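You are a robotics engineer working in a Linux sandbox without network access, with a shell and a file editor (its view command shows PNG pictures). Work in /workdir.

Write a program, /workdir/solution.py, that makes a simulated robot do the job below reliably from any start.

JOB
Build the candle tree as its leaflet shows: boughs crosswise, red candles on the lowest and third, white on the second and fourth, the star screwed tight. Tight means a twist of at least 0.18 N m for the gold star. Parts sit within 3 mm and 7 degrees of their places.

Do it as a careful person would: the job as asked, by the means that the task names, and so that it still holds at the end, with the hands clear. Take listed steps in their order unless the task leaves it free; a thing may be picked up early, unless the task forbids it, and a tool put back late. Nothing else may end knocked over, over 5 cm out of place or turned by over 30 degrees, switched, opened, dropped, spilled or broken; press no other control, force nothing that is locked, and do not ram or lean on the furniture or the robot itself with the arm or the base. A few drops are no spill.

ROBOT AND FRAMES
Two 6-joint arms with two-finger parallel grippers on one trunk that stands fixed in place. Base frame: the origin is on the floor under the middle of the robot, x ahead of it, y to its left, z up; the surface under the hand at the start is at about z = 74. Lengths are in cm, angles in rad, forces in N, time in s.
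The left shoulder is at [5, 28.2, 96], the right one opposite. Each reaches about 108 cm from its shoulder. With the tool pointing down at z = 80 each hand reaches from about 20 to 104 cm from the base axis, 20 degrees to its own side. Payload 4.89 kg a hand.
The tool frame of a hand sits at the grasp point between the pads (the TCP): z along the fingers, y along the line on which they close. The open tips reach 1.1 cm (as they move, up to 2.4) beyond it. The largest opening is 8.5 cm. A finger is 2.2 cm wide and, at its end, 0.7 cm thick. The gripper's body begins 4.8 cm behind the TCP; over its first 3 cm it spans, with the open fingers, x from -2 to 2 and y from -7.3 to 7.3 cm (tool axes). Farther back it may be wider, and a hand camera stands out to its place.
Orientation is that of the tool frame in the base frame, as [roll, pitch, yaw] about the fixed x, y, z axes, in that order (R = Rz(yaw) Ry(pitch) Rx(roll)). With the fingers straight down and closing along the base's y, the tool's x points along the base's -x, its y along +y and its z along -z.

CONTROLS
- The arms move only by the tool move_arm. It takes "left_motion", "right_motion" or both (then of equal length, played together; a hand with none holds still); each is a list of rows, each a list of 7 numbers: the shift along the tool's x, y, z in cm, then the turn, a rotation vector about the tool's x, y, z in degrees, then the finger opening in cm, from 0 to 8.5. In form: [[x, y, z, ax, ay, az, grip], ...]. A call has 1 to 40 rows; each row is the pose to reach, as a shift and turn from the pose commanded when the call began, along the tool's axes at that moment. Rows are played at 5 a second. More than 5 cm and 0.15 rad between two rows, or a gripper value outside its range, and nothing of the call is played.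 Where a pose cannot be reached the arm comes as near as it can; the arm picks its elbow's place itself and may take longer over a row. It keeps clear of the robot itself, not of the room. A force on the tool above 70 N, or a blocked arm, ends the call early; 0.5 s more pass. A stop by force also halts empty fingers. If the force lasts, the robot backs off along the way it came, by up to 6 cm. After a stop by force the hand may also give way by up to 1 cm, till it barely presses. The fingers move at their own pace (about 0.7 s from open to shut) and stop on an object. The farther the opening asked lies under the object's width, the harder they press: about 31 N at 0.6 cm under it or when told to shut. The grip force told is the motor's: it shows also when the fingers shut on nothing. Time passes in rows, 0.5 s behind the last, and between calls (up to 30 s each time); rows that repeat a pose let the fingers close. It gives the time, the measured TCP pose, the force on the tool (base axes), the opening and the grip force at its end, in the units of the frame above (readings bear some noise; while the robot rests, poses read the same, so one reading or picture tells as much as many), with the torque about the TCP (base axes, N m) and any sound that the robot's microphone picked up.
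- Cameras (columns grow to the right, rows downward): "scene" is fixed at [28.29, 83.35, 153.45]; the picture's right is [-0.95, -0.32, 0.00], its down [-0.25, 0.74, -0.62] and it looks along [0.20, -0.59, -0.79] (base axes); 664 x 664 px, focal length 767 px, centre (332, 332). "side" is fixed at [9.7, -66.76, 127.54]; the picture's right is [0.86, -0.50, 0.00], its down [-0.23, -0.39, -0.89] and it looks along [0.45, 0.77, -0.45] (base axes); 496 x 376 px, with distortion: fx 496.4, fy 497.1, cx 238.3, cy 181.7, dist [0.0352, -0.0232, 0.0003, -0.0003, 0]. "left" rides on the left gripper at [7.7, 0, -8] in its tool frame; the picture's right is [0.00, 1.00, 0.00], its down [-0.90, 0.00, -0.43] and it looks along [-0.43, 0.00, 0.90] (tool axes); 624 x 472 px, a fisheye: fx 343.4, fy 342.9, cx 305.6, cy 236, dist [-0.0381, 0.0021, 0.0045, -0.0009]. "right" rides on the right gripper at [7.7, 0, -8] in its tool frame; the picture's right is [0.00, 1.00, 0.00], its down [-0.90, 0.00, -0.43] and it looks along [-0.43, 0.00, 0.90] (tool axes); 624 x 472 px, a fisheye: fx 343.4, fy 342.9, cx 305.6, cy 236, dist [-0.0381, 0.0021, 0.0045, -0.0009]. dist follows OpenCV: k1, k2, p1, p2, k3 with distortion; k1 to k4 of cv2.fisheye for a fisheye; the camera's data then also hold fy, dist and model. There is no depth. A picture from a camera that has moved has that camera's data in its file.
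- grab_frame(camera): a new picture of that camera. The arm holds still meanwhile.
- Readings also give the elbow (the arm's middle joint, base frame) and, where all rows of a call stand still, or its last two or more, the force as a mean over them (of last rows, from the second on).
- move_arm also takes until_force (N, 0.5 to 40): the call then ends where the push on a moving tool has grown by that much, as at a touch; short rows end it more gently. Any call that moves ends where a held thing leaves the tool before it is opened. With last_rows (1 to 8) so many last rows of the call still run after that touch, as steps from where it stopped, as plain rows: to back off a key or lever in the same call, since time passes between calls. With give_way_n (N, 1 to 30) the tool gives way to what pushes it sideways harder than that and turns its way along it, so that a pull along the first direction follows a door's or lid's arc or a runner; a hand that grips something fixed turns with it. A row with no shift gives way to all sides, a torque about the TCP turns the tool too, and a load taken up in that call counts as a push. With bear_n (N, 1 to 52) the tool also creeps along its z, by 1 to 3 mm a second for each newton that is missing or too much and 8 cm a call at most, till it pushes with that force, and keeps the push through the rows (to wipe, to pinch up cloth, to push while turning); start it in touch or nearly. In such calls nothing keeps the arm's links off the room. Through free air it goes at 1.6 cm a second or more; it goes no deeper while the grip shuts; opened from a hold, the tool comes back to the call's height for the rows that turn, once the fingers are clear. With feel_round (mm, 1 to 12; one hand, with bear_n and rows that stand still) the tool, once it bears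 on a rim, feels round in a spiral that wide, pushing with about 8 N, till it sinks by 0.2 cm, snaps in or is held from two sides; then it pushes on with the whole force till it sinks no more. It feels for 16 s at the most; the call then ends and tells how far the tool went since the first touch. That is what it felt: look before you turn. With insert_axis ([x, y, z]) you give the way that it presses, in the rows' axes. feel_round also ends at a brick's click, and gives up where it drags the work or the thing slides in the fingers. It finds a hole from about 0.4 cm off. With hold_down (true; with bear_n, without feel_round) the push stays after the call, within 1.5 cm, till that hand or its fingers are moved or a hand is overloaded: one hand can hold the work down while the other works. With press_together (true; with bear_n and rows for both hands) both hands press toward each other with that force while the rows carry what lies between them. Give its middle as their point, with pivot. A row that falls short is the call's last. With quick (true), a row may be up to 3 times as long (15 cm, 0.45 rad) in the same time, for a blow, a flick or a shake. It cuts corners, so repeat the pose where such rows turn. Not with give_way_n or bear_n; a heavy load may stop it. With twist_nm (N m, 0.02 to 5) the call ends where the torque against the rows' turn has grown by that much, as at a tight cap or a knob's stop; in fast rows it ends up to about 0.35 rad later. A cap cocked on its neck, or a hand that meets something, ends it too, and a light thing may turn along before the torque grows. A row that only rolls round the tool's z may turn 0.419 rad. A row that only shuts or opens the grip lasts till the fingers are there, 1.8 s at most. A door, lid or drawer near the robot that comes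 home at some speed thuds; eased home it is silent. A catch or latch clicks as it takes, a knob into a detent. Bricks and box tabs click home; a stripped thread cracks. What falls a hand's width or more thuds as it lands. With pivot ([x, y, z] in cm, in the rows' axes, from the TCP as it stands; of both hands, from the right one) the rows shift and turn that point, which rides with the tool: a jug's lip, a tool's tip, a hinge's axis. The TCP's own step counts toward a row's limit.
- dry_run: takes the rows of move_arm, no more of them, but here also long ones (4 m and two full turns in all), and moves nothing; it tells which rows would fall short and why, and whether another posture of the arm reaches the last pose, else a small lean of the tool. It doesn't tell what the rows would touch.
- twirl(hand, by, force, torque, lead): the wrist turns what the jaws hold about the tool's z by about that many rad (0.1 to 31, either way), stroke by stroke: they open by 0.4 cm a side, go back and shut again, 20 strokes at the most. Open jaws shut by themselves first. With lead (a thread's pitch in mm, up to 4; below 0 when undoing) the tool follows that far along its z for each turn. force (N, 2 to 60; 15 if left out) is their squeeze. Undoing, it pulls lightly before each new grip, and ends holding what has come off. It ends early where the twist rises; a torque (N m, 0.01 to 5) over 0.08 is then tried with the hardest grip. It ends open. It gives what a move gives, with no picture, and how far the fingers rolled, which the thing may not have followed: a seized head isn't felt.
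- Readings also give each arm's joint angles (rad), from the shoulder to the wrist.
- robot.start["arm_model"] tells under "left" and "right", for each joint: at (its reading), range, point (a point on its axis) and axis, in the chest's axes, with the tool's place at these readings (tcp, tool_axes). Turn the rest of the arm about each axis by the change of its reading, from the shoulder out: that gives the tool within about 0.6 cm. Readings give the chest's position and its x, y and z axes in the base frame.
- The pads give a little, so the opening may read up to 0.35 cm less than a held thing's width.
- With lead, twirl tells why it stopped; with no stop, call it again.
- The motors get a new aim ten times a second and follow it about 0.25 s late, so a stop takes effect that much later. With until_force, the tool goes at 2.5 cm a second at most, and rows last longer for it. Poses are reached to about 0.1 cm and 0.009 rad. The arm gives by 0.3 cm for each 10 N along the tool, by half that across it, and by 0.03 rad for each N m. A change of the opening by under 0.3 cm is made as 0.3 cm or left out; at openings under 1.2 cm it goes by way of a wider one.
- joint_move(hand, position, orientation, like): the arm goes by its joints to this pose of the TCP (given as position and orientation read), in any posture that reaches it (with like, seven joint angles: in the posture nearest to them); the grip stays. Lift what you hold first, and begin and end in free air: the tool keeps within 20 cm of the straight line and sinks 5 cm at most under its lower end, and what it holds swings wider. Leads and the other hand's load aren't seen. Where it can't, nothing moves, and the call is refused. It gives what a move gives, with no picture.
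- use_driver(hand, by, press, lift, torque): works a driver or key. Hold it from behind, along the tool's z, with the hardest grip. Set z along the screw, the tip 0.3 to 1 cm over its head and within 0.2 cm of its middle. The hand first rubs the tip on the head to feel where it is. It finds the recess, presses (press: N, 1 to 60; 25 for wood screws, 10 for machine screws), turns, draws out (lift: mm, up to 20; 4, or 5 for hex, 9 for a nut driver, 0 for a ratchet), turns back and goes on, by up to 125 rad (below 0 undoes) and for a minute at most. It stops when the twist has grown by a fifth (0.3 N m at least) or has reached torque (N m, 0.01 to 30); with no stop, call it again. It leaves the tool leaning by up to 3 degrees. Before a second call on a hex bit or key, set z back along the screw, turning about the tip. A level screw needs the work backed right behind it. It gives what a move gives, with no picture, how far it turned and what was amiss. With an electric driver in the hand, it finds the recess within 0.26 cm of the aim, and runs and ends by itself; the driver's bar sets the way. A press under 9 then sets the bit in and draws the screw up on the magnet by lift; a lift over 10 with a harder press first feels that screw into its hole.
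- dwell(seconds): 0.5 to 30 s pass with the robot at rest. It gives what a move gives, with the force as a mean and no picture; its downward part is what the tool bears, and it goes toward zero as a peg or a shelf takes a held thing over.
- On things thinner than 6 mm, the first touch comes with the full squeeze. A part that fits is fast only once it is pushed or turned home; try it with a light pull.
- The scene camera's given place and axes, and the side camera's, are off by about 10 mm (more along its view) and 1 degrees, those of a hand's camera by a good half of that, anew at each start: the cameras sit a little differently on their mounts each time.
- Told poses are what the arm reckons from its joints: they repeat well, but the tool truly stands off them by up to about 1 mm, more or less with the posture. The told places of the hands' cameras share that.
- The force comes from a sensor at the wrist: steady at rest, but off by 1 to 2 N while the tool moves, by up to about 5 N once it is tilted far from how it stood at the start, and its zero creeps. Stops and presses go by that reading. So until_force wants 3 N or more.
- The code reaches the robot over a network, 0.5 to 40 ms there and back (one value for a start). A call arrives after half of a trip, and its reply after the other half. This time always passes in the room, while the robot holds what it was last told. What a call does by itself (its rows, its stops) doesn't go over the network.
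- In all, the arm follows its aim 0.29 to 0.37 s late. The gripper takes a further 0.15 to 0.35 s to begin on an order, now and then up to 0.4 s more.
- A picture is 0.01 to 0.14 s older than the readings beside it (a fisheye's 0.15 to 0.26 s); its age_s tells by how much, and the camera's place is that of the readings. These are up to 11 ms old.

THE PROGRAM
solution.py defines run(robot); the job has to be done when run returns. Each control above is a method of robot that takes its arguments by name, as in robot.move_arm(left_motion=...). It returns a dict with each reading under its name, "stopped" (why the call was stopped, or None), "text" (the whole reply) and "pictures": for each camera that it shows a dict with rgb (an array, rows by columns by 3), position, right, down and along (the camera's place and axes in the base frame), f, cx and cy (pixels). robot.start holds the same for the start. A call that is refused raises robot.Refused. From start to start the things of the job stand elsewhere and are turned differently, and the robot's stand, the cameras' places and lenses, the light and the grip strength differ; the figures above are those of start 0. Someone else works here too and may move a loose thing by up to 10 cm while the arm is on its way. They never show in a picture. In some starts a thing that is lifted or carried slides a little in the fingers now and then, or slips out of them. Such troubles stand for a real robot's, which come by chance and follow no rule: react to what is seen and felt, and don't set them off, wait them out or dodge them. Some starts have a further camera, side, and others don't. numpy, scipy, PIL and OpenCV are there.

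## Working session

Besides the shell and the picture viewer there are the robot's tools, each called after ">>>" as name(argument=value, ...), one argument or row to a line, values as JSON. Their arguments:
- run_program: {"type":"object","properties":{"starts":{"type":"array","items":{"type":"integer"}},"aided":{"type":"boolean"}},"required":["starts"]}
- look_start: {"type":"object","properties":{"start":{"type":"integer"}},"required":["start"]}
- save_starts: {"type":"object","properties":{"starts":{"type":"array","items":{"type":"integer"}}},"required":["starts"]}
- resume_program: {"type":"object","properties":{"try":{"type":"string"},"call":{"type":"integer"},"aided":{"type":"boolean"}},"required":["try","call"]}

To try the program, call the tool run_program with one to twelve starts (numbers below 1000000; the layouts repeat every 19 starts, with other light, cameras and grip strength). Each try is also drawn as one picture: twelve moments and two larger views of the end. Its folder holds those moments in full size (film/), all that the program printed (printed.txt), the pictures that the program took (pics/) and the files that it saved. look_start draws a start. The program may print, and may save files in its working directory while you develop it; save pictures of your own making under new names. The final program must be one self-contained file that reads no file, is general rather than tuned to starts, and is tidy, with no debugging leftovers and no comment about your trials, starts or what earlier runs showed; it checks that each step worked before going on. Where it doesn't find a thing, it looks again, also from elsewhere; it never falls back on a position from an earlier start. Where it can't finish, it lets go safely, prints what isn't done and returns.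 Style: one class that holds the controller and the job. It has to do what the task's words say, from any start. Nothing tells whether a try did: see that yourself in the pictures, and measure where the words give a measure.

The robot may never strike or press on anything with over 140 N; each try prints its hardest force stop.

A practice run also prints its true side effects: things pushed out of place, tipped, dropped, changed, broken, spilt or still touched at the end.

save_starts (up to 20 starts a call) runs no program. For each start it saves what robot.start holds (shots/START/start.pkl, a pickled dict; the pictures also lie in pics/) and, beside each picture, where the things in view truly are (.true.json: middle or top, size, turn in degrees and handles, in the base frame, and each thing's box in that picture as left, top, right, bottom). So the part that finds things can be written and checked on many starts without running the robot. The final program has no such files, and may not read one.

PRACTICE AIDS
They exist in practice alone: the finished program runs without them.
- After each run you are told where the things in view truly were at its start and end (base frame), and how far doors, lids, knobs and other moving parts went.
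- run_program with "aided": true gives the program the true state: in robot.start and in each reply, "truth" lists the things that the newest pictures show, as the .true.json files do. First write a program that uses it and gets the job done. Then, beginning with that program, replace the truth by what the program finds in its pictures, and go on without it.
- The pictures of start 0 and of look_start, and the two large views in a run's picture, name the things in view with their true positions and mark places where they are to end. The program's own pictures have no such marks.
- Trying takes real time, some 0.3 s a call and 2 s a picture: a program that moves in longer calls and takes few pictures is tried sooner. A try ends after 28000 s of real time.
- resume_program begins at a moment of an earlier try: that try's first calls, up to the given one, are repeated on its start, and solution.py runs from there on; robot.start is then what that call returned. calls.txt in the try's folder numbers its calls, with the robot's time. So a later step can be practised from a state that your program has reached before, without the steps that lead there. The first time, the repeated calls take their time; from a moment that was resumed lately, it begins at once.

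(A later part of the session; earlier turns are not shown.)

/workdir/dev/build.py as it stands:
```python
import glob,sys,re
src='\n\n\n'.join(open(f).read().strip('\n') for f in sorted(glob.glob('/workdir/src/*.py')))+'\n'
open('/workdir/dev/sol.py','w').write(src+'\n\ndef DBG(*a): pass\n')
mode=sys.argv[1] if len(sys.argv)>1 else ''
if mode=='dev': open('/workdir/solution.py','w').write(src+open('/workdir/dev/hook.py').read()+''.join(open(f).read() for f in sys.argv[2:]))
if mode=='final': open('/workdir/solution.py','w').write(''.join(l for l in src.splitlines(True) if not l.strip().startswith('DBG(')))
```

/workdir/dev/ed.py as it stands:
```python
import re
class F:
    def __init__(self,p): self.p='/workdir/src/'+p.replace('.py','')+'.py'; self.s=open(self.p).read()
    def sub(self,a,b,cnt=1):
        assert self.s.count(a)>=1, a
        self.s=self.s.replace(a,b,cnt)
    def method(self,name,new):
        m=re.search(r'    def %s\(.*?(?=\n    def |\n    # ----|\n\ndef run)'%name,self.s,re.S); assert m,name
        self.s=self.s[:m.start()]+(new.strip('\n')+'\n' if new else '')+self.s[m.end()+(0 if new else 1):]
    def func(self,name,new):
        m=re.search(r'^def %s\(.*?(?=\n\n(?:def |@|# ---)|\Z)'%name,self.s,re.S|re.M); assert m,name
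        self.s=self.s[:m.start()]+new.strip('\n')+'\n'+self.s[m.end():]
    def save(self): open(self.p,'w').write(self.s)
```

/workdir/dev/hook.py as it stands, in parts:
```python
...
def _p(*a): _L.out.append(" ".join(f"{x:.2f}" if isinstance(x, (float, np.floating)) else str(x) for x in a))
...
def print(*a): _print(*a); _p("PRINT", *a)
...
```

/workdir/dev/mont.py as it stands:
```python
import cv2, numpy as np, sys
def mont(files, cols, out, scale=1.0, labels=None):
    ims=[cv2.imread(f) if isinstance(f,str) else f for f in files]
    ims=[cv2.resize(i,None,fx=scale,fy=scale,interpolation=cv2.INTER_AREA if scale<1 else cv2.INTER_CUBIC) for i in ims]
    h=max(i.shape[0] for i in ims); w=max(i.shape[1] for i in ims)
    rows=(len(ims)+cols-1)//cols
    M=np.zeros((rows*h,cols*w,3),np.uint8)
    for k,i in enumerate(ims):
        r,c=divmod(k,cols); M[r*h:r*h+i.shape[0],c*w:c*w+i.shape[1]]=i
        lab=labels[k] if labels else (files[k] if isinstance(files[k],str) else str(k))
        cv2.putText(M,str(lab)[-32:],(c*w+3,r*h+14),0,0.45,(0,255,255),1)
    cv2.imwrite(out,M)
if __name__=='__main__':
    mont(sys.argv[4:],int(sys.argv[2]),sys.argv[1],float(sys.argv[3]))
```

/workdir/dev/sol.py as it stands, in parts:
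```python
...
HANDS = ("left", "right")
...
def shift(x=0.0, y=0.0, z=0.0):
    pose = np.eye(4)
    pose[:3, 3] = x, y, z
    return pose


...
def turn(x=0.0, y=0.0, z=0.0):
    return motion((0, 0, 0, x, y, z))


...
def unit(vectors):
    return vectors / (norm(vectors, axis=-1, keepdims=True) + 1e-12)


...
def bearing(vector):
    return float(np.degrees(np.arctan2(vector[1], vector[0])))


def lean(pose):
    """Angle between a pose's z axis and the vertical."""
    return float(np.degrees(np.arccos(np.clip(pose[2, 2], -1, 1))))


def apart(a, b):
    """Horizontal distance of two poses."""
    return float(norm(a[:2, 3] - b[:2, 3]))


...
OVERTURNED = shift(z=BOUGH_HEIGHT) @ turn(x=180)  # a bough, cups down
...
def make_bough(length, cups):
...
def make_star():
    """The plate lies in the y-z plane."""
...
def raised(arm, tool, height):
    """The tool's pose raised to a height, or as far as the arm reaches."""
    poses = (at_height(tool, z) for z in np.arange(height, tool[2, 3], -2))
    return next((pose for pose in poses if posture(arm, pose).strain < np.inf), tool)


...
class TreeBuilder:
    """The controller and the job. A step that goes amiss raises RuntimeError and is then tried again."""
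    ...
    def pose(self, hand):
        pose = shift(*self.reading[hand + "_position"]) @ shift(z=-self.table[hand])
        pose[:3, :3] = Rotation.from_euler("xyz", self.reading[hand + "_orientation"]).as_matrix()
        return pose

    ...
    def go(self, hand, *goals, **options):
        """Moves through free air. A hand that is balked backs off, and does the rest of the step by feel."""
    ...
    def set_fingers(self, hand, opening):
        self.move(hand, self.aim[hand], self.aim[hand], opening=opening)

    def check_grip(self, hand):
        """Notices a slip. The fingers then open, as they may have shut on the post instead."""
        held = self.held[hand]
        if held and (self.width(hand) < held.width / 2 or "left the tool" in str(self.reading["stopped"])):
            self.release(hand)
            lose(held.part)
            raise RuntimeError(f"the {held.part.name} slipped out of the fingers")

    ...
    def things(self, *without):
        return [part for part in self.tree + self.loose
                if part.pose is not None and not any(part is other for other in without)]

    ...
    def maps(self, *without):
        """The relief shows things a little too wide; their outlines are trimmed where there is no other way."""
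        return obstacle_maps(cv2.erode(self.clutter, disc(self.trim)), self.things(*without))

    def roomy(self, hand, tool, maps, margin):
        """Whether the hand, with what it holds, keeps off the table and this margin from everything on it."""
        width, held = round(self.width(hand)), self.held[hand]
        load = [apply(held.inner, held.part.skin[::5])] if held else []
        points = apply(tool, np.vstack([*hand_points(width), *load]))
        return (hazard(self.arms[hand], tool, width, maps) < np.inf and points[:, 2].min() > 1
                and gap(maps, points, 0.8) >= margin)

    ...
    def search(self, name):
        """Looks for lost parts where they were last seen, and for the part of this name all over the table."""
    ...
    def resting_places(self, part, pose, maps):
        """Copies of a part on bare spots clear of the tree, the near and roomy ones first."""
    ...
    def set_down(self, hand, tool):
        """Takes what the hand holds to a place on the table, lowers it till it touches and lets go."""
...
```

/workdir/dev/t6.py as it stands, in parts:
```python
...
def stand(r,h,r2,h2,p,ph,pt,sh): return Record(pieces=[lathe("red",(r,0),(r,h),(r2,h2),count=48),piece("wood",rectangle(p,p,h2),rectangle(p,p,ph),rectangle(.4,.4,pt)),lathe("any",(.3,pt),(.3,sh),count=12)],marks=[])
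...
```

```bash
cd /workdir && grep -v "^    \(mv\|look\|fit\|cand\)" runs/046_start65/log.txt | grep -v "candle \[\|bead \[\|star \[" | sed -n 1,62p | cut -c1-170; grep -B22 -m1 "sits red candle.*0.00 0.00" runs/046_start61/log.txt | cut -c1-200;  grep -B45 -m1 "sits red candle.*0.00 0.00" runs/046_start61/log.txt | grep plan
```

```text
cal left [-0.41 -0.15 -0.69  0.37 -0.06 -0.02] 0.05
cal right [-0.25  0.38 -0.55  0.2   0.05  0.08] 0.06
stock [] cpu 34
     stand [52.59 23.93 11.55] 0 None
     26 cm bough [45.57 43.94  0.6 ] 0 None
     22 cm bough [48.2  57.29  0.6 ] 0 None
     18 cm bough [37.72 37.    0.6 ] 0 None
     14 cm bough [45.73 50.15  0.6 ] 0 None
     10 cm bough [31.91 15.5   0.6 ] 0 None
  tree [-0.02  0.08] 0.01 true None
stock [] cpu 48
     stand [51.62 14.05 11.55] 0 None
     26 cm bough [45.57 43.88  0.6 ] 0 None
     22 cm bough [48.21 57.29  0.6 ] 0 None
     18 cm bough [37.74 37.11  0.68] 15 None
     14 cm bough [45.75 50.13  0.6 ] 0 None
     10 cm bough [31.93 15.54  0.6 ] 0 None
PRINT Trying again: the stand is not where it was.
  tree [-0.02  0.01] 0.96 true None
post [51.61 14.06] 117.94 None
costs [0.8  0.   0.   0.75 0.   0.  ] False
costs [0.75 0.   0.   0.8  0.   0.  ] False
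site [1.5637192150059636, 1.5637192150059631]
plan 26 cm bough 12 ('left', 4.01, [array([  48.17,   43.93,    2.82,  -46.33,   -0.41, -172.91]), array([ 49.32,  12.84,   6.02,   7.31, -29.4 ,  27.3 ])])
aside 18 cm bough [44.   34.    1.06] 1.13
locate 18 cm bough 0.95 0.99 0.95
locate 18 cm bough 0.89 0.98 0.87
closed 18 cm bough None [-0.2  1.7  1.3] 24.60
costs [0.75 0.   0.   0.8  0.   0.  ] False
costs [0.8  0.   0.   0.75 0.   0.  ] False
site [1.5637192150059631, 1.5637192150059636]
plan 26 cm bough 12 ('left', 4.26, [array([  48.17,   43.93,    2.82,  -46.33,   -0.41, -172.91]), array([ 49.32,  12.84,   6.02,   7.31, -29.4 ,  27.3 ])])
aside 18 cm bough [35.   31.    1.08] 1.16
locate 18 cm bough 0.97 1.00 0.97
locate 18 cm bough 0.96 1.00 0.95
closed 18 cm bough None [0.3 2.  1.9] 25.40
costs [0.75 0.   0.   0.8  0.   0.  ] False
costs [0.8  0.   0.   0.75 0.   0.  ] False
site [1.5637192150059631, 1.5637192150059636]
plan 26 cm bough 12 ('left', 4.01, [array([  48.17,   43.93,    2.82,  -46.33,   -0.41, -172.91]), array([ 49.32,  12.84,   6.02,   7.31, -29.4 ,  27.3 ])])
aside 18 cm bough [44.   34.    1.07] 1.49
locate 18 cm bough 0.92 1.00 0.93
locate 18 cm bough 0.90 0.99 0.88
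closed 18 cm bough None [-0.8  1.5  2.1] 24.60
costs [0.75 0.   0.   0.8  0.   0.  ] False
costs [0.8  0.   0.   0.75 0.   0.  ] False
site [1.5637192150059631, 1.5637192150059636]
plan 26 cm bough 12 ('left', 4.26, [array([  48.17,   43.93,    2.82,  -46.33,   -0.41, -172.91]), array([ 49.32,  12.84,   6.02,   7.31, -29.4 ,  27.3 ])])
aside 18 cm bough [35.   31.    1.07] 1.16
locate 18 cm bough 0.97 0.99 0.97
locate 18 cm bough 0.95 0.99 0.95
closed 18 cm bough None [0.2 1.9 2. ] 25.30
costs [0.75 0.   0.   0.8  0.   0.  ] False
costs [0.8  0.   0.   0.75 0.   0.  ] False
site [1.5637192150059631, 1.5637192150059636]
plan 26 cm bough 12 ('left', 4.01, [array([  48.17,   43.93,    2.82,  -46.33,   -0.41, -172.91]), array([ 49.32,  12.84,   6.02,   7.31, -29.4 ,  27.3 ])])
aside 18 cm bough [44.   34.    1.06] 1.47
locate 18 cm bough 0.90 0.98 0.91
locate 18 cm bough 0.89 0.98 0.87
closed 18 cm bough None [-0.3  1.3  3. ] 25.20
costs [0.75 0.   0.   0.8  0.   0.  ] False
costs [0.8  0.   0.   0.75 0.   0.  ] False
    fit 166 stand [108] [-0.06 -0.   -0.   -0.    0.    0.  ] 0.87 0.00
  tree [-0.06  0.01] 0.87 true None
    fit 167 18 cm bough [108] [ 0.01 -0.01  0.01 -0.02  0.11 -0.16] 0.99 1.00
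    bough [ 0.01 -0.01  0.01 -0.02  0.11 -0.16] 0.99 1.00
    mv l t848 c508 [47.54 21.17 18.77] e [ 0.03 -0.09  0.02  0.03 -0.23 -0.  ] F [-0.8, -0.6, -0.1] w 1.27 
    look 109
    fit 168 red candle [109] [-0.  0.  0.  0. -0.  0.] 0.00 0.00
held [-0.  0.  0.  0. -0.  0.] 0.00 true None
    fit 169 18 cm bough [108, 109] [-0.01  0.   -0.01 -0.14 -0.14 -0.05] 0.98 1.00
    bough [-0.01  0.   -0.01 -0.14 -0.14 -0.05] 0.98 1.00
    mv l t850 c511 [47.53 21.18 17.65] e [-0.03  0.03  0.07  0.03 -0.11 -0.05] F [-1.2, -0.8, 0.2] w 1.27 
    mv l t853 c512 [47.53 21.18 16.5 ] e [-0.03  0.01  0.06  0.03 -0.11 -0.05] F [-1.0, -0.8, 0.0] w 1.27 
    look 110
    fit 170 18 cm bough [110] [ 0.02  0.01  0.   -0.18 -0.15 -0.34] 0.94 1.00
    bough [ 0.02  0.01  0.   -0.18 -0.15 -0.34] 0.94 1.00
planted [0. 0. 0.] [-0.01 -0.02  0.1   0.33 -0.23  0.4 ] []
    mv l t855 c515 [47.53 21.18 16.5 ] e [-0.03  0.01  0.07  0.03 -0.11 -0.05] F [-1.0, -0.5, 0.1] w 2.52 
    mv l t857 c516 [47.53 21.18 20.5 ] e [-0.02  0.06  0.07  0.03 -0.11 -0.05] F [-0.9, -0.4, -0.7] w 2.52 
    look 111
    fit 171 18 cm bough [111] [-0.01  0.01  0.01 -0.05 -0.03  0.38] 0.98 1.00
    bough [-0.01  0.01  0.01 -0.05 -0.03  0.38] 0.98 1.00
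    fit 172 red candle [111] [ 0.  0.  0.  0.  0. -0.] 0.00 0.00
sits red candle [ 0.  0.  0.  0.  0. -0.] 0.00 0.00
plan red candle 144 ('left', 0.53, [array([57.69,  0.12,  6.  , -0.  ,  0.  , 30.21]), array([47.59, 21.16, 16.3 ,  0.  ,  0.  , 39.78])])
planted [0. 0. 0.] [-0.01 -0.02  0.1   0.33 -0.23  0.4 ] []
```

```bash
cd /workdir && cat > dev/slips.py <<'EOF'
import glob,re,sys,numpy as np
for d in sorted(sum([glob.glob(f'/workdir/runs/{n}_*') for n in sys.argv[1:]],[])):
    try: L=open(d+'/log.txt').read().split('\n')
    except: continue
    mv=[]
    for i,l in enumerate(L):
        if l.startswith('    mv'):
            m=re.search(r't(\d+) (?:c\d+ )?\[(.*?)\]',l)
            if m: mv.append((int(m.group(1)),np.array(m.group(2).split(),float)))
        if l.startswith('closed'): c=mv[-1]
        if 'slipped' in l:
            name=re.search('the (.*) slipped',l).group(1)
            land=next((x.strip() for x in L[i:] if x.startswith('     '+name+' [')),'')
            print(d[-11:],name,'dt',mv[-2][0]-c[0],'from',c[1].round(),'at',mv[-1][1].round(),'->',land[len(name):len(name)+28])
EOF
python dev/slips.py '0[1-4]?'
```

```text
/015_start3 26 cm bough dt 0 from [50. 39.  3.] at [50. 39.  6.] ->  [54.44 39.14  0.6 ] 0 (arra
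019_start10 22 cm bough dt 0 from [38. 67.  3.] at [38. 67.  6.] ->  [42.2  67.24  0.6 ] 0 (arra
019_start12 26 cm bough dt 3 from [53. 45.  3.] at [54.  7. 28.] ->  [56.07 44.35  0.6 ] 0 (arra
/019_start8 18 cm bough dt 3 from [38. 37.  3.] at [65. 52.  7.] ->  [37.86 37.07  0.6 ] 0 (arra
/019_start8 bead dt 35 from [56.  5.  3.] at [32. 29.  3.] ->  [52.84 23.92  5.65] 0 (arra
/019_start8 18 cm bough dt 0 from [37. 43.  3.] at [37. 43.  6.] ->  [35.21 43.    0.6 ] 0 (arra
/019_start8 star dt 0 from [ 65. -16.   3.] at [ 65. -16.   6.] ->  [ 65.74 -19.49   1.17] 95 N
023_start33 22 cm bough dt 2 from [53. 60.  3.] at [56. 10. 29.] ->  [51.33 60.47  0.6 ] 0 None
023_start33 18 cm bough dt 2 from [48. 36.  3.] at [50. 14. 28.] ->  [50.16 35.05  0.6 ] 0 None
023_start33 18 cm bough dt 2 from [48. 35.  3.] at [49. 14. 29.] ->  [49.89 34.6   0.6 ] 0 None
024_start12 bead dt 5 from [61.  1.  3.] at [60.  1. 11.] ->  [51.62 13.69  5.65] 0 (arra
024_start12 white candle dt 5 from [ 62. -22.   6.] at [ 61. -22.  17.] ->  [43.56 18.68  9.8 ] 0 (arra
024_start12 red candle dt 5 from [ 57. -13.   6.] at [ 58. -14.  13.] ->  [45.68  4.09  6.18] 1 (arra
024_start12 star dt 5 from [ 36. -19.   3.] at [ 37. -18.  11.] ->  [ 39.99 -14.29   1.19] 97 N
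024_start29 26 cm bough dt 4 from [57. 55.  3.] at [59. 55.  8.] ->  [58.46 54.75  0.6 ] 0 (arra
024_start29 red candle dt 4 from [52.  3.  6.] at [51.  2. 16.] ->  [47.59 -9.98  3.25] 0 (arra
024_start29 22 cm bough dt 5 from [38. 67.  3.] at [37. 66.  9.] ->  [41.48 66.83  0.6 ] 0 (arra
024_start29 18 cm bough dt 5 from [44. 52.  3.] at [42. 52. 12.] ->  [42.23 52.63  0.6 ] 0 (arra
024_start29 14 cm bough dt 4 from [51. 62.  3.] at [52. 63. 11.] ->  [49.46 63.69  0.6 ] 0 (arra
024_start29 bead dt 4 from [55. 13.  3.] at [55. 14.  9.] ->  [38.73 27.07  5.65] 0 (arra
024_start29 white candle dt 5 from [50. -1.  6.] at [50. -2. 12.] ->  [38.37 17.68  9.84] 0 (arra
/024_start3 bead dt 5 from [35. 25.  3.] at [34. 24. 12.] ->  [51.34 12.99  5.65] 0 None
/024_start3 18 cm bough dt 5 from [50. 34.  3.] at [51. 34.  9.] ->  [52.91 33.72  0.6 ] 0 None
/024_start3 red candle dt 4 from [ 63. -15.   6.] at [ 62. -16.  11.] ->  [43.77  4.69  6.22] 1 None
/024_start3 14 cm bough dt 4 from [48. 45.  3.] at [49. 44.  8.] ->  [52.45 44.49  0.6 ] 0 None
/024_start3 white candle dt 5 from [ 59. -19.   6.] at [ 59. -19.  11.] ->  [44.27 19.41  9.91] 0 None
/024_start5 26 cm bough dt 4 from [40. 50.  3.] at [39. 49. 12.] ->  [37.37 49.55  0.6 ] 0 (arra
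/024_start5 red candle dt 4 from [ 50. -11.   6.] at [ 48. -10.  14.] ->  [ 48.08 -10.5    4.1 ] 1 (a
/024_start5 bead dt 5 from [32. 11.  3.] at [33. 11.  9.] ->  [45.3  25.12  5.65] 0 (arra
/024_start5 white candle dt 5 from [ 54. -11.   6.] at [ 53. -12.  15.] ->  [49.15 -2.31  3.25] 0 (arra
/024_start5 18 cm bough dt 5 from [44. 44.  3.] at [45. 45. 13.] ->  [41.71 43.48  0.6 ] 0 (arra
/024_start5 10 cm bough dt 3 from [56. 49.  3.] at [51. 26. 29.] ->  [58.46 48.37  0.6 ] 0 None
026_start10 red candle dt 5 from [52.  3.  6.] at [51.  4. 15.] ->  [47.68 -9.89  3.25] 0 (arra
026_start10 18 cm bough dt 2 from [39. 42.  3.] at [44. 52.  7.] ->  [43.43 51.35  0.6 ] 0 (arra
/026_start2 red candle dt 5 from [63. -6.  6.] at [62. -7. 16.] ->  [48.39  6.9   6.19] 1 (arra
/026_start7 red candle dt 5 from [55. -5.  6.] at [54. -4. 15.] ->  [54.17 -3.03  4.09] 0 (arra
/026_start7 22 cm bough dt 2 from [57. 54.  3.] at [41. 11. 29.] -> 
/026_start9 26 cm bough dt 5 from [51. 45.  3.] at [53. 44. 11.] ->  [56.88 43.13  0.6 ] 0 (arra
/026_start9 red candle dt 6 from [59. -3.  6.] at [60. -2. 16.] ->  [60.14 -2.43  4.17] 0 (arra
/026_start9 white candle dt 5 from [ 55. -11.   6.] at [ 56. -10.  16.] ->  [56.97 14.85  9.89] 0 (arra
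043_start45 14 cm bough dt 5 from [36. 51.  3.] at [36. 51. 21.] ->  [34.57 50.57  0.6 ] 0 None
043_start46 26 cm bough dt 4 from [48. 44.  3.] at [48. 44. 18.] -> 
044_start46 26 cm bough dt 3 from [38. -4.  3.] at [38. -4.  6.] ->  [38.45 -5.09  0.57] 180 Non
044_start46 22 cm bough dt 1 from [51. 57.  3.] at [51. 57.  5.] ->  [48.42 57.25  0.6 ] 0 None
044_start46 18 cm bough dt 2 from [70. 53.  3.] at [70. 53.  6.] ->  [72.51 53.19  0.6 ] 0 None
046_start61 18 cm bough dt 4 from [57. 36.  3.] at [53. 42.  7.] ->  [54.76 39.58  0.6 ] 0 None
046_start62 22 cm bough dt 3 from [47. 61.  3.] at [47. 61.  6.] ->  [45.04 61.79  0.6 ] 0 None
046_start63 22 cm bough dt 5 from [40. 62.  3.] at [40. 59. 29.] ->  [35.26 61.63  0.6 ] 0 None
046_start64 10 cm bough dt 4 from [31.  3.  3.] at [31.  3. 23.] ->  [30.68 -1.52  0.6 ] 0 None
046_start64 star dt 5 from [ 31. -14.   3.] at [ 47. -19.  16.] ->  [39.09 -4.9   1.07] 97 None
046_start65 18 cm bough dt 3 from [41. 34.  3.] at [41. 34.  6.] ->  [40.94 33.9   0.6 ] 0 None
046_start65 18 cm bough dt 5 from [46. 39.  3.] at [46. 35. 29.] ->  [39.89 32.39  0.6 ] 0 None
```

```bash
cd /workdir && cat > dev/e.py <<'EOF'
from ed import F
f=F('3_parts')
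f.sub('''def lose(part):''','''def settled(part):
    """The pose into which a part would sink on a bare table, but for its height."""
    excess = min((lean(part.pose) - lean(rest) for rest in part.rests), key=abs)
    return part.pose @ turn(*excess * unit(np.cross((0, 0, 1), part.pose[2, :3])))


def lose(part):''')
f.save()
f=F('4_fit')
f.sub('''    if lean(free.pose) < 12 and''','''    if lean(free.pose) < 20 and''')
f.save()
f=F('6_job')
f.sub('''self.resting_places(part, part.pose, maps)''','''self.resting_places(part, settled(part), maps)''')
f.sub('''                self.set_down(plan.hand, plan.tools[1])
''','''                self.set_down(plan.hand, plan.tools[1])
                self.cleared.append(part)
''')
f.sub('''        near = [part for part in self.loose
                if part is not plan.part and part.pose is not None and apart(part.pose, self.stand.pose) < 28]
''','''        near = [part for part in self.things(plan.part, *self.tree, *self.cleared)
                if apart(part.pose, self.stand.pose) < 28]
''')
f.sub('''        self.failures, self.balks, self.trim = 0, dict.fromkeys(HANDS, 0), 0.0
        self.chance''','''        self.failures, self.balks, self.trim, self.cleared = 0, dict.fromkeys(HANDS, 0), 0.0, []
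        self.chance''')
f.sub('''        self.failures, self.balks, self.trim = 0, dict.fromkeys(HANDS, 0), 0.0
''','''        self.failures, self.balks, self.trim, self.cleared = 0, dict.fromkeys(HANDS, 0), 0.0, []
''')
f.save()
EOF
cd dev && python e.py && python - <<'EOF'
from common import *
b=make_bough(18,True); b.pose=shift(3,4,1)@turn(z=40)@turn(x=15,y=5); print(lean(settled(b)),bearing(settled(b)[:,0]))
b.pose=b.pose@OVERTURNED; print(lean(settled(b)))
s=make_star(); s.pose=turn(z=30)@turn(y=10)@s.rests[0]; print(lean(settled(s)))
EOF
cat x_drop.py
```

```text
0.0 40.0
180.0
96.70000000001045

_pick, _dropped, _rng = TreeBuilder.pick, [], np.random.default_rng()
def _pick2(self, plan):
    _pick(self, plan)
    part, hand = plan.part, plan.hand
    if part.name in _dropped or _rng.uniform() > {"candle": 0.4, "bead": 0.0, "bough": 0.1, "star": 0.0}[part.kind]: return
    _dropped.append(part.name)
    up = shift(*_rng.uniform(-1.5, 1.5, 2), _rng.uniform(4, 7)) @ self.aim[hand]
    self.go(hand, up, up @ turn(*_rng.uniform(-14, 14, 2)))
    _p("PRINT inject drop", part.name)
    held, self.held[hand] = self.held[hand], None
    self.set_fingers(hand, held.width + 1.5); self.set_fingers(hand, 0)
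    self.held[hand] = held
    self.check_grip(hand)
TreeBuilder.pick = _pick2
_add0, _when = TreeBuilder.add, {0, int(_rng.integers(1, 17))}
def _add2(self, *a):
    if len(self.tree) - 1 in _when:
        _when.remove(len(self.tree) - 1)
        d = _rng.uniform(3, 8) * unit(_rng.normal(size=2))
        _p("PRINT inject tree shift", d)
        self.follow_tree(shift(*d) @ self.stand.pose @ turn(z=_rng.uniform(-20, 20)))
    return _add0(self, *a)
TreeBuilder.add = _add2
```

```bash
cd /workdir && cat > dev/x_high.py <<'EOF'

_pick, _dropped, _rng = TreeBuilder.pick, [], np.random.default_rng()
def _pick2(self, plan):
    _pick(self, plan)
    part, hand = plan.part, plan.hand
    if part.name in _dropped or _rng.uniform() > {"candle": 0.0, "bead": 0.0, "bough": 0.7, "star": 0.6}[part.kind]: return
    _dropped.append(part.name)
    h = _rng.uniform(8, 22)
    up = raised(self.arms[hand], self.aim[hand], self.aim[hand][2, 3] + h)
    way = unit((self.stand.pose - up)[:2, 3]) * _rng.uniform(0, 5)
    goal = shift(*way) @ shift(*up[:3, 3]) @ turn(*_rng.uniform(-8, 8, 2), _rng.uniform(-25, 25)) @ shift(*-up[:3, 3]) @ up
    self.go(hand, up)
    if self.roomy(hand, goal, self.maps(), 1.25): self.go(hand, goal)
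    _p("PRINT inject drop", part.name, h)
    held, self.held[hand] = self.held[hand], None
    self.set_fingers(hand, held.width + 1.5); self.set_fingers(hand, 0)
    self.held[hand] = held
    self.check_grip(hand)
TreeBuilder.pick = _pick2
_persist = TreeBuilder.search
def _search(self, name):
    if self.failures > 5: raise KeyError("give up")
    return _persist(self, name)
TreeBuilder.search = _search
EOF
python dev/build.py dev dev/x_high.py
```

```text
(no output)
```

>>> run_program(
  starts=[0,2,5,6,9,12],
  aided=true,
)

```text
start 0: the program ran to its end; ended at 1552 s after 920 calls; force stops 0; side effects: none; picture: runs/047_start0/film.png
truly, at the start (base frame, cm): red tree stand middle [50.3, 9.1, 85.5], turned 103.0 degrees; longest green bough middle [54.9, 44.5, 74.6], turned 3.0 degrees; red candle middle [64.8, -1.9, 77.3], turned 87.0 degrees; red candle middle [69.0, -6.6, 77.3], turned 87.0 degrees; wooden bead middle [56.3, 23.2, 75.2], turned 64.0 degrees; long green bough middle [50.7, 56.7, 74.6], turned -4.0 degrees; white candle middle [64.3, -10.9, 77.3], turned 87.0 degrees; white candle middle [68.5, -15.6, 77.3], turned 87.0 degrees; wooden bead middle [38.4, -16.8, 75.2], turned 76.0 degrees; middle green bough middle [62.6, 32.1, 74.6], turned -8.0 degrees; red candle middle [64.0, -15.4, 77.3], turned 87.0 degrees; red candle middle [69.3, -2.1, 77.3], turned 87.0 degrees; wooden bead middle [79.0, -14.2, 75.2], turned -139.0 degrees; short green bough middle [64.3, 50.5, 74.6], turned 0.0 degrees; white candle middle [64.5, -6.4, 77.3], turned 87.0 degrees; white candle middle [68.8, -11.1, 77.3], turned 87.0 degrees
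truly, at the end (base frame, cm): red tree stand middle [50.3, 9.1, 85.5], turned 103.0 degrees; longest green bough middle [50.2, 9.2, 77.8], turned -77.0 degrees; red candle middle [47.6, 20.2, 80.2], turned 56.0 degrees; red candle middle [52.1, 1.9, 87.6], turned 13.0 degrees; wooden bead middle [50.3, 9.2, 79.6], turned 153.0 degrees; long green bough middle [50.3, 9.1, 81.5], turned -166.0 degrees; white candle middle [45.1, 7.9, 91.3], turned 67.0 degrees; white candle middle [59.4, 11.4, 83.9], turned 96.0 degrees; wooden bead middle [50.3, 9.1, 87.0], turned 119.0 degrees; middle green bough middle [50.3, 9.1, 85.2], turned 104.0 degrees; red candle middle [52.9, -1.9, 80.2], turned 56.0 degrees; red candle middle [48.6, 16.3, 87.6], turned 23.0 degrees; wooden bead middle [50.3, 9.2, 90.7], turned 113.0 degrees; short green bough middle [50.3, 9.2, 88.9], turned 14.0 degrees; white candle middle [41.2, 6.9, 83.9], turned -33.0 degrees; white candle middle [55.6, 10.4, 91.3], turned 69.0 degrees
Trying again: the star slipped out of the fingers.
Trying again: the 26 cm bough slipped out of the fingers.
Trying again: the 22 cm bough slipped out of the fingers.
Trying again: the 18 cm bough slipped out of the fingers.
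Trying again: the 14 cm bough slipped out of the fingers.
Trying again: the 10 cm bough slipped out of the fingers.
Trying again: there is no room to handle the star.
Trying again: there is no room to handle the star.
Trying again: there is no room to handle the star.
Trying again: there is no room to handle the star.
Trying again: the star is not where it was.
Trying again: there is no room to handle the star.
Traceback (most recent call last):
  File "solution.py", line 1995, in run
    try: _run(_Counted(robot))
         ~~~~^^^^^^^^^^^^^^^^^
  File "solution.py", line 1922, in run
    TreeBuilder(robot).run()
    ~~~~~~~~~~~~~~~~~~~~~~^^
  File "solution.py", line 1909, in run
    self.build()
    ~~~~~~~~~~^^
  File "solution.py", line 1897, in build
    self.persist(self.tighten, self.persist(self.add, "star", self.stand, bough_seat(len(LEAFLET))))
                               ~~~~~~~~~~~~^^^^^^^^^^^^^^^^^^^^^^^^^^^^^^^^^^^^^^^^^^^^^^^^^^^^^^^^
  File "solution.py", line 1864, in persist
    result = step(*details)
  File "solution.py", line 1819, in add
    self.search(name)
    ~~~~~~~~~~~^^^^^^
  File "solution.py", line 2023, in _search
    if self.failures > 5: raise KeyError("give up")
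                          ^^^^^^^^^^^^^^^^^^^^^^^^^
KeyError: 'give up'

start 2: the program ran to its end; ended at 1577 s after 962 calls; force stops 0; side effects: none; picture: runs/047_start2/film.png
truly, at the start (base frame, cm): red tree stand middle [46.0, 18.0, 85.5], turned -168.0 degrees; longest green bough middle [45.4, 46.7, 74.6], turned 9.0 degrees; red candle middle [58.4, -5.8, 77.3], turned 82.0 degrees; red candle middle [62.2, -10.9, 77.3], turned 82.0 degrees; wooden bead middle [56.9, 1.2, 75.2], turned 28.0 degrees; long green bough middle [48.0, 54.8, 74.6], turned -2.0 degrees; white candle middle [57.1, -14.7, 77.3], turned 82.0 degrees; white candle middle [61.0, -19.8, 77.3], turned 82.0 degrees; wooden bead middle [45.8, 5.5, 75.2], turned 53.0 degrees; middle green bough middle [50.6, 39.0, 74.6], turned -3.0 degrees; red candle middle [56.5, -19.2, 77.3], turned 82.0 degrees; red candle middle [62.9, -6.4, 77.3], turned 82.0 degrees; wooden bead middle [51.0, -28.8, 75.2], turned -136.0 degrees; short green bough middle [46.2, 31.8, 74.6], turned 175.0 degrees; white candle middle [57.8, -10.2, 77.3], turned 82.0 degrees; white candle middle [61.6, -15.3, 77.3], turned 82.0 degrees
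truly, at the end (base frame, cm): red tree stand middle [46.0, 18.0, 85.5], turned -168.0 degrees; longest green bough middle [46.0, 18.0, 77.8], turned -77.0 degrees; red candle middle [43.5, 29.1, 80.2], turned 90.0 degrees; red candle middle [44.4, 25.2, 87.6], turned 14.0 degrees; wooden bead middle [46.0, 17.9, 87.0], turned -108.0 degrees; long green bough middle [45.9, 18.0, 81.5], turned -168.0 degrees; white candle middle [40.7, 16.8, 91.3], turned 52.0 degrees; white candle middle [36.8, 16.0, 83.9], turned -37.0 degrees; wooden bead middle [46.0, 17.9, 83.3], turned 164.0 degrees; middle green bough middle [46.0, 18.0, 85.2], turned -78.0 degrees; red candle middle [48.5, 6.8, 80.2], turned 61.0 degrees; red candle middle [47.5, 10.7, 87.6], turned 45.0 degrees; wooden bead middle [46.0, 18.0, 94.4], turned -66.0 degrees; short green bough middle [46.0, 17.9, 88.9], turned 12.0 degrees; white candle middle [51.2, 19.1, 91.3], turned 57.0 degrees; white candle middle [55.2, 20.0, 83.9], turned 59.0 degrees
Trying again: the 22 cm bough slipped out of the fingers.
Trying again: the 18 cm bough slipped out of the fingers.
Trying again: the 10 cm bough slipped out of the fingers.
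Trying again: the star slipped out of the fingers.
The candle tree is built and its star is tight.

start 5: the program ran to its end; ended at 2390 s after 1588 calls; force stops 0; side effects: tr star on the floor; picture: runs/047_start5/film.png
truly, at the start (base frame, cm): red tree stand middle [45.3, 25.1, 85.5], turned 123.0 degrees; longest green bough middle [38.8, 49.8, 74.6], turned 1.0 degrees; red candle middle [48.9, 2.3, 77.3], turned 92.0 degrees; red candle middle [53.6, -2.1, 77.3], turned 92.0 degrees; wooden bead middle [32.8, 12.2, 75.2], turned -166.0 degrees; long green bough middle [44.6, 61.7, 74.6], turned -5.0 degrees; white candle middle [49.2, -6.7, 77.3], turned 92.0 degrees; white candle middle [53.9, -11.0, 77.3], turned 92.0 degrees; wooden bead middle [30.3, -18.5, 75.2], turned 61.0 degrees; middle green bough middle [39.9, 43.7, 74.6], turned 9.0 degrees; red candle middle [49.4, -11.2, 77.3], turned 92.0 degrees; red candle middle [53.4, 2.4, 77.3], turned 92.0 degrees; wooden bead middle [49.4, -23.4, 75.2], turned -108.0 degrees; short green bough middle [38.8, 55.1, 74.6], turned -5.0 degrees; white candle middle [49.1, -2.2, 77.3], turned 92.0 degrees; white candle middle [53.7, -6.6, 77.3], turned 92.0 degrees
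truly, at the end (base frame, cm): red tree stand middle [45.3, 25.1, 85.5], turned 123.0 degrees; longest green bough middle [45.3, 25.1, 77.8], turned -56.0 degrees; red candle middle [51.7, 15.6, 80.2], turned 170.0 degrees; red candle middle [41.2, 31.3, 87.6], turned 124.0 degrees; wooden bead middle [45.2, 25.1, 83.3], turned -117.0 degrees; long green bough middle [45.3, 25.1, 81.5], turned 33.0 degrees; white candle middle [40.8, 22.2, 91.3], turned 111.0 degrees; white candle middle [37.5, 19.9, 83.9], turned 124.0 degrees; wooden bead middle [45.3, 25.0, 94.4], turned -102.0 degrees; middle green bough middle [45.3, 25.1, 85.2], turned -56.0 degrees; red candle middle [49.4, 18.9, 87.6], turned 125.0 degrees; red candle middle [38.9, 34.6, 80.2], turned 169.0 degrees; wooden bead middle [45.3, 25.0, 90.7], turned 25.0 degrees; short green bough middle [45.3, 25.1, 88.9], turned -147.0 degrees; white candle middle [53.2, 30.3, 83.9], turned 125.0 degrees; white candle middle [49.9, 28.0, 91.3], turned 97.0 degrees
Trying again: the 26 cm bough slipped out of the fingers.
Trying again: the 18 cm bough slipped out of the fingers.
Trying again: the 22 cm bough slipped out of the fingers.
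Trying again: the 14 cm bough slipped out of the fingers.
Trying again: the 10 cm bough slipped out of the fingers.
Trying again: the 10 cm bough slipped out of the fingers.
Trying again: the star slipped out of the fingers.
Trying again: no star was found.
Trying again: no star was found.
Trying again: no star was found.
Trying again: no star was found.
Trying again: no star was found.
Traceback (most recent call last):
  File "solution.py", line 1995, in run
    try: _run(_Counted(robot))
         ~~~~^^^^^^^^^^^^^^^^^
  File "solution.py", line 1922, in run
    TreeBuilder(robot).run()
    ~~~~~~~~~~~~~~~~~~~~~~^^
  File "solution.py", line 1909, in run
    self.build()
    ~~~~~~~~~~^^
  File "solution.py", line 1897, in build
    self.persist(self.tighten, self.persist(self.add, "star", self.stand, bough_seat(len(LEAFLET))))
                               ~~~~~~~~~~~~^^^^^^^^^^^^^^^^^^^^^^^^^^^^^^^^^^^^^^^^^^^^^^^^^^^^^^^^
  File "solution.py", line 1864, in persist
    result = step(*details)
  File "solution.py", line 1819, in add
    self.search(name)
    ~~~~~~~~~~~^^^^^^
  File "solution.py", line 2023, in _search
    if self.failures > 5: raise KeyError("give up")
                          ^^^^^^^^^^^^^^^^^^^^^^^^^
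KeyError: 'give up'

start 6: the program ran to its end; ended at 1373 s after 856 calls; force stops 0; side effects: none; picture: runs/047_start6/film.png
truly, at the start (base frame, cm): red tree stand middle [42.1, 16.9, 85.5], turned 85.0 degrees; longest green bough middle [38.0, 48.8, 74.6], turned -3.0 degrees; red candle middle [47.8, 1.9, 77.3], turned 93.0 degrees; red candle middle [52.5, -2.4, 77.3], turned 93.0 degrees; wooden bead middle [32.1, 30.1, 75.2], turned 103.0 degrees; long green bough middle [35.2, 61.6, 74.6], turned 0.0 degrees; white candle middle [48.3, -7.1, 77.3], turned 93.0 degrees; white candle middle [53.0, -11.4, 77.3], turned 93.0 degrees; wooden bead middle [31.0, -3.9, 75.2], turned 135.0 degrees; middle green bough middle [46.1, 40.3, 74.6], turned 4.0 degrees; red candle middle [48.5, -11.6, 77.3], turned 93.0 degrees; red candle middle [52.3, 2.1, 77.3], turned 93.0 degrees; wooden bead middle [37.2, -16.5, 75.2], turned -39.0 degrees; short green bough middle [41.8, 55.7, 74.6], turned -10.0 degrees; white candle middle [48.0, -2.6, 77.3], turned 93.0 degrees; white candle middle [52.7, -6.9, 77.3], turned 93.0 degrees
truly, at the end (base frame, cm): red tree stand middle [42.1, 16.9, 85.5], turned 85.0 degrees; longest green bough middle [42.2, 16.9, 77.8], turned -95.0 degrees; red candle middle [41.2, 5.5, 80.2], turned 89.0 degrees; red candle middle [42.8, 24.3, 87.6], turned 176.0 degrees; wooden bead middle [42.1, 16.8, 83.3], turned -49.0 degrees; long green bough middle [42.1, 16.8, 81.5], turned 175.0 degrees; white candle middle [36.7, 17.3, 91.3], turned 92.0 degrees; white candle middle [51.4, 16.1, 83.9], turned -137.0 degrees; wooden bead middle [42.1, 16.9, 87.0], turned 171.0 degrees; middle green bough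 middle [42.1, 16.9, 85.2], turned -95.0 degrees; red candle middle [41.5, 9.5, 87.6], turned 177.0 degrees; red candle middle [43.1, 28.3, 80.2], turned 131.0 degrees; wooden bead middle [42.1, 16.9, 90.7], turned 121.0 degrees; short green bough middle [42.1, 16.9, 88.9], turned 175.0 degrees; white candle middle [32.7, 17.6, 83.9], turned -138.0 degrees; white candle middle [47.5, 16.4, 91.3], turned 73.0 degrees
Trying again: the 10 cm bough slipped out of the fingers.
Trying again: the 22 cm bough slipped out of the fingers.
Trying again: the 18 cm bough slipped out of the fingers.
Trying again: the 14 cm bough slipped out of the fingers.
Trying again: the star slipped out of the fingers.
Trying again: there is no room to handle the star.
Trying again: there is no room to handle the star.
Trying again: there is no room to handle the star.
Trying again: there is no room to handle the star.
Trying again: there is no room to handle the star.
Traceback (most recent call last):
  File "solution.py", line 1995, in run
    try: _run(_Counted(robot))
         ~~~~^^^^^^^^^^^^^^^^^
  File "solution.py", line 1922, in run
    TreeBuilder(robot).run()
    ~~~~~~~~~~~~~~~~~~~~~~^^
  File "solution.py", line 1909, in run
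    self.build()
    ~~~~~~~~~~^^
  File "solution.py", line 1897, in build
    self.persist(self.tighten, self.persist(self.add, "star", self.stand, bough_seat(len(LEAFLET))))
                               ~~~~~~~~~~~~^^^^^^^^^^^^^^^^^^^^^^^^^^^^^^^^^^^^^^^^^^^^^^^^^^^^^^^^
  File "solution.py", line 1864, in persist
    result = step(*details)
  File "solution.py", line 1819, in add
    self.search(name)
    ~~~~~~~~~~~^^^^^^
  File "solution.py", line 2023, in _search
    if self.failures > 5: raise KeyError("give up")
                          ^^^^^^^^^^^^^^^^^^^^^^^^^
KeyError: 'give up'

start 9: the program ran to its end; ended at 1593 s after 971 calls; force stops 0; side effects: none; picture: runs/047_start9/film.png
truly, at the start (base frame, cm): red tree stand middle [61.2, 23.1, 85.5], turned 152.0 degrees; longest green bough middle [55.6, 44.9, 74.6], turned 2.0 degrees; red candle middle [59.4, -3.1, 77.3], turned 63.0 degrees; red candle middle [61.3, -9.2, 77.3], turned 63.0 degrees; wooden bead middle [44.3, 2.0, 75.2], turned -176.0 degrees; long green bough middle [63.0, 56.1, 74.6], turned 3.0 degrees; white candle middle [55.3, -11.1, 77.3], turned 63.0 degrees; white candle middle [57.2, -17.2, 77.3], turned 63.0 degrees; wooden bead middle [48.5, 12.5, 75.2], turned -58.0 degrees; middle green bough middle [49.0, 37.0, 74.6], turned -11.0 degrees; red candle middle [53.2, -15.1, 77.3], turned 63.0 degrees; red candle middle [63.4, -5.1, 77.3], turned 63.0 degrees; wooden bead middle [51.5, -27.0, 75.2], turned -158.0 degrees; short green bough middle [57.1, 50.7, 74.6], turned -1.0 degrees; white candle middle [57.3, -7.1, 77.3], turned 63.0 degrees; white candle middle [59.3, -13.2, 77.3], turned 63.0 degrees
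truly, at the end (base frame, cm): red tree stand middle [61.2, 23.1, 85.5], turned 152.0 degrees; longest green bough middle [61.2, 23.1, 77.8], turned 152.0 degrees; red candle middle [71.3, 17.7, 80.2], turned 70.0 degrees; red candle middle [54.7, 26.6, 87.6], turned 51.0 degrees; wooden bead middle [61.1, 23.1, 90.7], turned 172.0 degrees; long green bough middle [61.2, 23.1, 81.5], turned -119.0 degrees; white candle middle [58.6, 18.3, 91.3], turned 95.0 degrees; white candle middle [56.7, 14.8, 83.9], turned 62.0 degrees; wooden bead middle [61.2, 23.2, 83.3], turned -57.0 degrees; middle green bough middle [61.2, 23.1, 85.2], turned -29.0 degrees; red candle middle [67.6, 19.6, 87.6], turned 63.0 degrees; red candle middle [51.1, 28.5, 80.2], turned 109.0 degrees; wooden bead middle [61.1, 23.1, 94.4], turned -99.0 degrees; short green bough middle [61.2, 23.1, 88.9], turned 61.0 degrees; white candle middle [65.7, 31.3, 83.9], turned 62.0 degrees; white candle middle [63.7, 27.8, 91.3], turned 94.0 degrees
Trying again: the 26 cm bough slipped out of the fingers.
Trying again: the 18 cm bough slipped out of the fingers.
Trying again: the 10 cm bough slipped out of the fingers.
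Trying again: the star slipped out of the fingers.
The candle tree is built and its star is tight.

start 12: the program ran to its end; ended at 2331 s after 1587 calls; force stops 0; side effects: tr star on the floor; picture: runs/047_start12/film.png
truly, at the start (base frame, cm): red tree stand middle [51.6, 13.7, 85.5], turned 58.0 degrees; longest green bough middle [57.3, 44.6, 74.6], turned 174.0 degrees; red candle middle [57.1, -12.8, 77.3], turned 93.0 degrees; red candle middle [61.8, -17.1, 77.3], turned 93.0 degrees; wooden bead middle [50.2, -12.8, 75.2], turned -9.0 degrees; long green bough middle [52.8, 51.5, 74.6], turned -4.0 degrees; white candle middle [57.6, -21.8, 77.3], turned 93.0 degrees; white candle middle [62.3, -26.1, 77.3], turned 93.0 degrees; wooden bead middle [62.2, 1.2, 75.2], turned -20.0 degrees; middle green bough middle [50.1, 32.9, 74.6], turned -38.0 degrees; red candle middle [57.8, -26.3, 77.3], turned 93.0 degrees; red candle middle [61.6, -12.6, 77.3], turned 93.0 degrees; wooden bead middle [49.6, 1.1, 75.2], turned 38.0 degrees; short green bough middle [64.8, 28.1, 74.6], turned -90.0 degrees; white candle middle [57.3, -17.3, 77.3], turned 93.0 degrees; white candle middle [62.1, -21.6, 77.3], turned 93.0 degrees
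truly, at the end (base frame, cm): red tree stand middle [51.6, 13.7, 85.5], turned 58.0 degrees; longest green bough middle [51.6, 13.7, 77.8], turned -121.0 degrees; red candle middle [47.8, 7.4, 87.6], turned 20.0 degrees; red candle middle [45.7, 4.0, 80.2], turned 106.0 degrees; wooden bead middle [51.6, 13.7, 87.0], turned 4.0 degrees; long green bough middle [51.6, 13.7, 81.5], turned 149.0 degrees; white candle middle [46.9, 16.5, 91.3], turned 134.0 degrees; white candle middle [59.7, 8.8, 83.9], turned 107.0 degrees; wooden bead middle [51.6, 13.6, 83.3], turned -61.0 degrees; middle green bough middle [51.6, 13.7, 85.2], turned 59.0 degrees; red candle middle [55.4, 20.1, 87.6], turned 29.0 degrees; red candle middle [57.5, 23.5, 80.2], turned 62.0 degrees; wooden bead middle [51.5, 13.7, 79.6], turned -110.0 degrees; short green bough middle [51.6, 13.7, 88.9], turned -31.0 degrees; white candle middle [56.2, 10.9, 91.3], turned 95.0 degrees; white candle middle [43.5, 18.5, 83.9], turned 149.0 degrees
Trying again: the 14 cm bough slipped out of the fingers.
Trying again: the 26 cm bough slipped out of the fingers.
Trying again: the 18 cm bough slipped out of the fingers.
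Trying again: the 10 cm bough slipped out of the fingers.
Trying again: the star slipped out of the fingers.
Trying again: no star was found.
Trying again: no star was found.
Trying again: no star was found.
Trying again: no star was found.
Trying again: no star was found.
Traceback (most recent call last):
  File "solution.py", line 1995, in run
    try: _run(_Counted(robot))
         ~~~~^^^^^^^^^^^^^^^^^
  File "solution.py", line 1922, in run
    TreeBuilder(robot).run()
    ~~~~~~~~~~~~~~~~~~~~~~^^
  File "solution.py", line 1909, in run
    self.build()
    ~~~~~~~~~~^^
  File "solution.py", line 1897, in build
    self.persist(self.tighten, self.persist(self.add, "star", self.stand, bough_seat(len(LEAFLET))))
                               ~~~~~~~~~~~~^^^^^^^^^^^^^^^^^^^^^^^^^^^^^^^^^^^^^^^^^^^^^^^^^^^^^^^^
  File "solution.py", line 1864, in persist
    result = step(*details)
  File "solution.py", line 1819, in add
    self.search(name)
    ~~~~~~~~~~~^^^^^^
  File "solution.py", line 2023, in _search
    if self.failures > 5: raise KeyError("give up")
                          ^^^^^^^^^^^^^^^^^^^^^^^^^
KeyError: 'give up'
```

```bash
cd /workdir && for s in 0 5 6 12; do echo "== $s"; grep -B3 "inject drop star" runs/047_start$s/log.txt | cut -c1-110; grep "^     star \[\|aside star\|plan star\|locate star\|PRINT.*star" runs/047_start$s/log.txt | cut -c1-120 | uniq | head -16; done
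```

```text
== 0
    mv l t160 c99 [69.34  5.6   6.21] e [ 0.05  0.01 -0.01 -0.09  0.04  0.01] F [0.4, -0.1, -0.6] w 2.67 
    mv l t162 c100 [69.34  5.6  24.54] e [ 0.01  0.01  0.   -0.09  0.04  0.01] F [0.0, 0.2, -0.4] w 2.67 
    mv l t163 c101 [65.15  6.38 24.54] e [ 0.01  0.03 -0.    0.12 -0.    0.41] F [0.7, 0.1, -0.3] w 2.67 
PRINT inject drop star 18.33
     star [67.29  7.95  1.14] 96 None
aside star [ 53.   -20.     1.08] 5.06
locate star 0.87 0.94 0.87
locate star 0.89 0.92 0.94
PRINT inject drop star 18.33
PRINT Trying again: the star slipped out of the fingers.
     star [72.7  -0.21  3.67] 0 None
     star [72.7  -0.28  3.66] 0 None
     star [72.77 -0.33  3.66] 0 None
plan star 0 None
PRINT Trying again: there is no room to handle the star.
plan star 0 None
PRINT Trying again: there is no room to handle the star.
plan star 0 None
PRINT Trying again: there is no room to handle the star.
plan star 0 None
== 5
    mv r t1545 c955 [30.9  -9.68  6.28] e [ 0.   -0.08  0.03 -0.04  0.11  0.02] F [0.5, -0.2, -0.9] w 2.68 
    mv r t1546 c956 [30.9  -9.68 25.94] e [-0.   -0.05  0.02 -0.04  0.11  0.02] F [0.5, 0.0, -0.8] w 2.68 
    mv r t1548 c957 [31.14 -9.12 25.94] e [-0.03 -0.03  0.01 -0.11  0.04 -0.3 ] F [0.8, 0.2, -0.3] w 2.68 
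PRINT inject drop star 19.66
     star [33.98 -9.28  1.23] 96 None
plan star 0 None
locate star 0.88 1.00 0.88
locate star 0.91 0.98 0.94
PRINT inject drop star 19.66
PRINT Trying again: the star slipped out of the fingers.
PRINT Trying again: no star was found.
== 6
    mv l t1288 c807 [ 30.43 -21.99   6.16] e [-0.04  0.03 -0.07  0.02 -0.22 -0.28] F [-0.7, -0.3, -0.5] w 2.68
    mv l t1290 c808 [ 30.43 -21.99  27.05] e [-0.01  0.05 -0.06  0.02 -0.1  -0.3 ] F [0.0, -1.6, -1.3] w 2.68 
    mv l t1291 c809 [ 30.71 -21.07  27.05] e [-0.08  0.06  0.02 -0.14  0.06  0.13] F [0.3, -0.8, 0.2] w 2.68 
PRINT inject drop star 20.90
     star [ 28.22 -19.7    1.13] 98 None
plan star 0 None
locate star 0.76 0.92 0.76
locate star 0.79 0.91 0.87
PRINT inject drop star 20.90
PRINT Trying again: the star slipped out of the fingers.
     star [ 26.8  -54.64   1.32] 91 None
plan star 0 None
PRINT Trying again: there is no room to handle the star.
plan star 0 None
PRINT Trying again: there is no room to handle the star.
plan star 0 None
PRINT Trying again: there is no room to handle the star.
     star [ 26.82 -54.58   1.51] 90 None
plan star 0 None
PRINT Trying again: there is no room to handle the star.
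== 12
    mv r t1349 c849 [ 36.09 -18.58   6.22] e [ 0.04 -0.02  0.02 -0.11  0.1   0.09] F [-0.4, -1.2, -1.3] w 2.66
    mv r t1350 c850 [ 36.09 -18.58  18.84] e [ 0.04 -0.   -0.04 -0.11  0.1   0.09] F [0.6, -0.6, -1.6] w 2.66 
    mv r t1352 c851 [ 37.75 -15.12  18.84] e [-0.04  0.02 -0.   -0.15  0.17  0.09] F [-0.1, -1.3, -1.4] w 2.66
PRINT inject drop star 12.62
     star [ 38.39 -16.51   1.04] 98 None
     star [ 38.5  -16.46   1.09] 95 None
     star [ 38.42 -16.62   0.97] 98 None
plan star 0 None
locate star 0.61 0.99 0.62
locate star 0.71 0.97 0.81
PRINT inject drop star 12.62
PRINT Trying again: the star slipped out of the fingers.
PRINT Trying again: no star was found.
```

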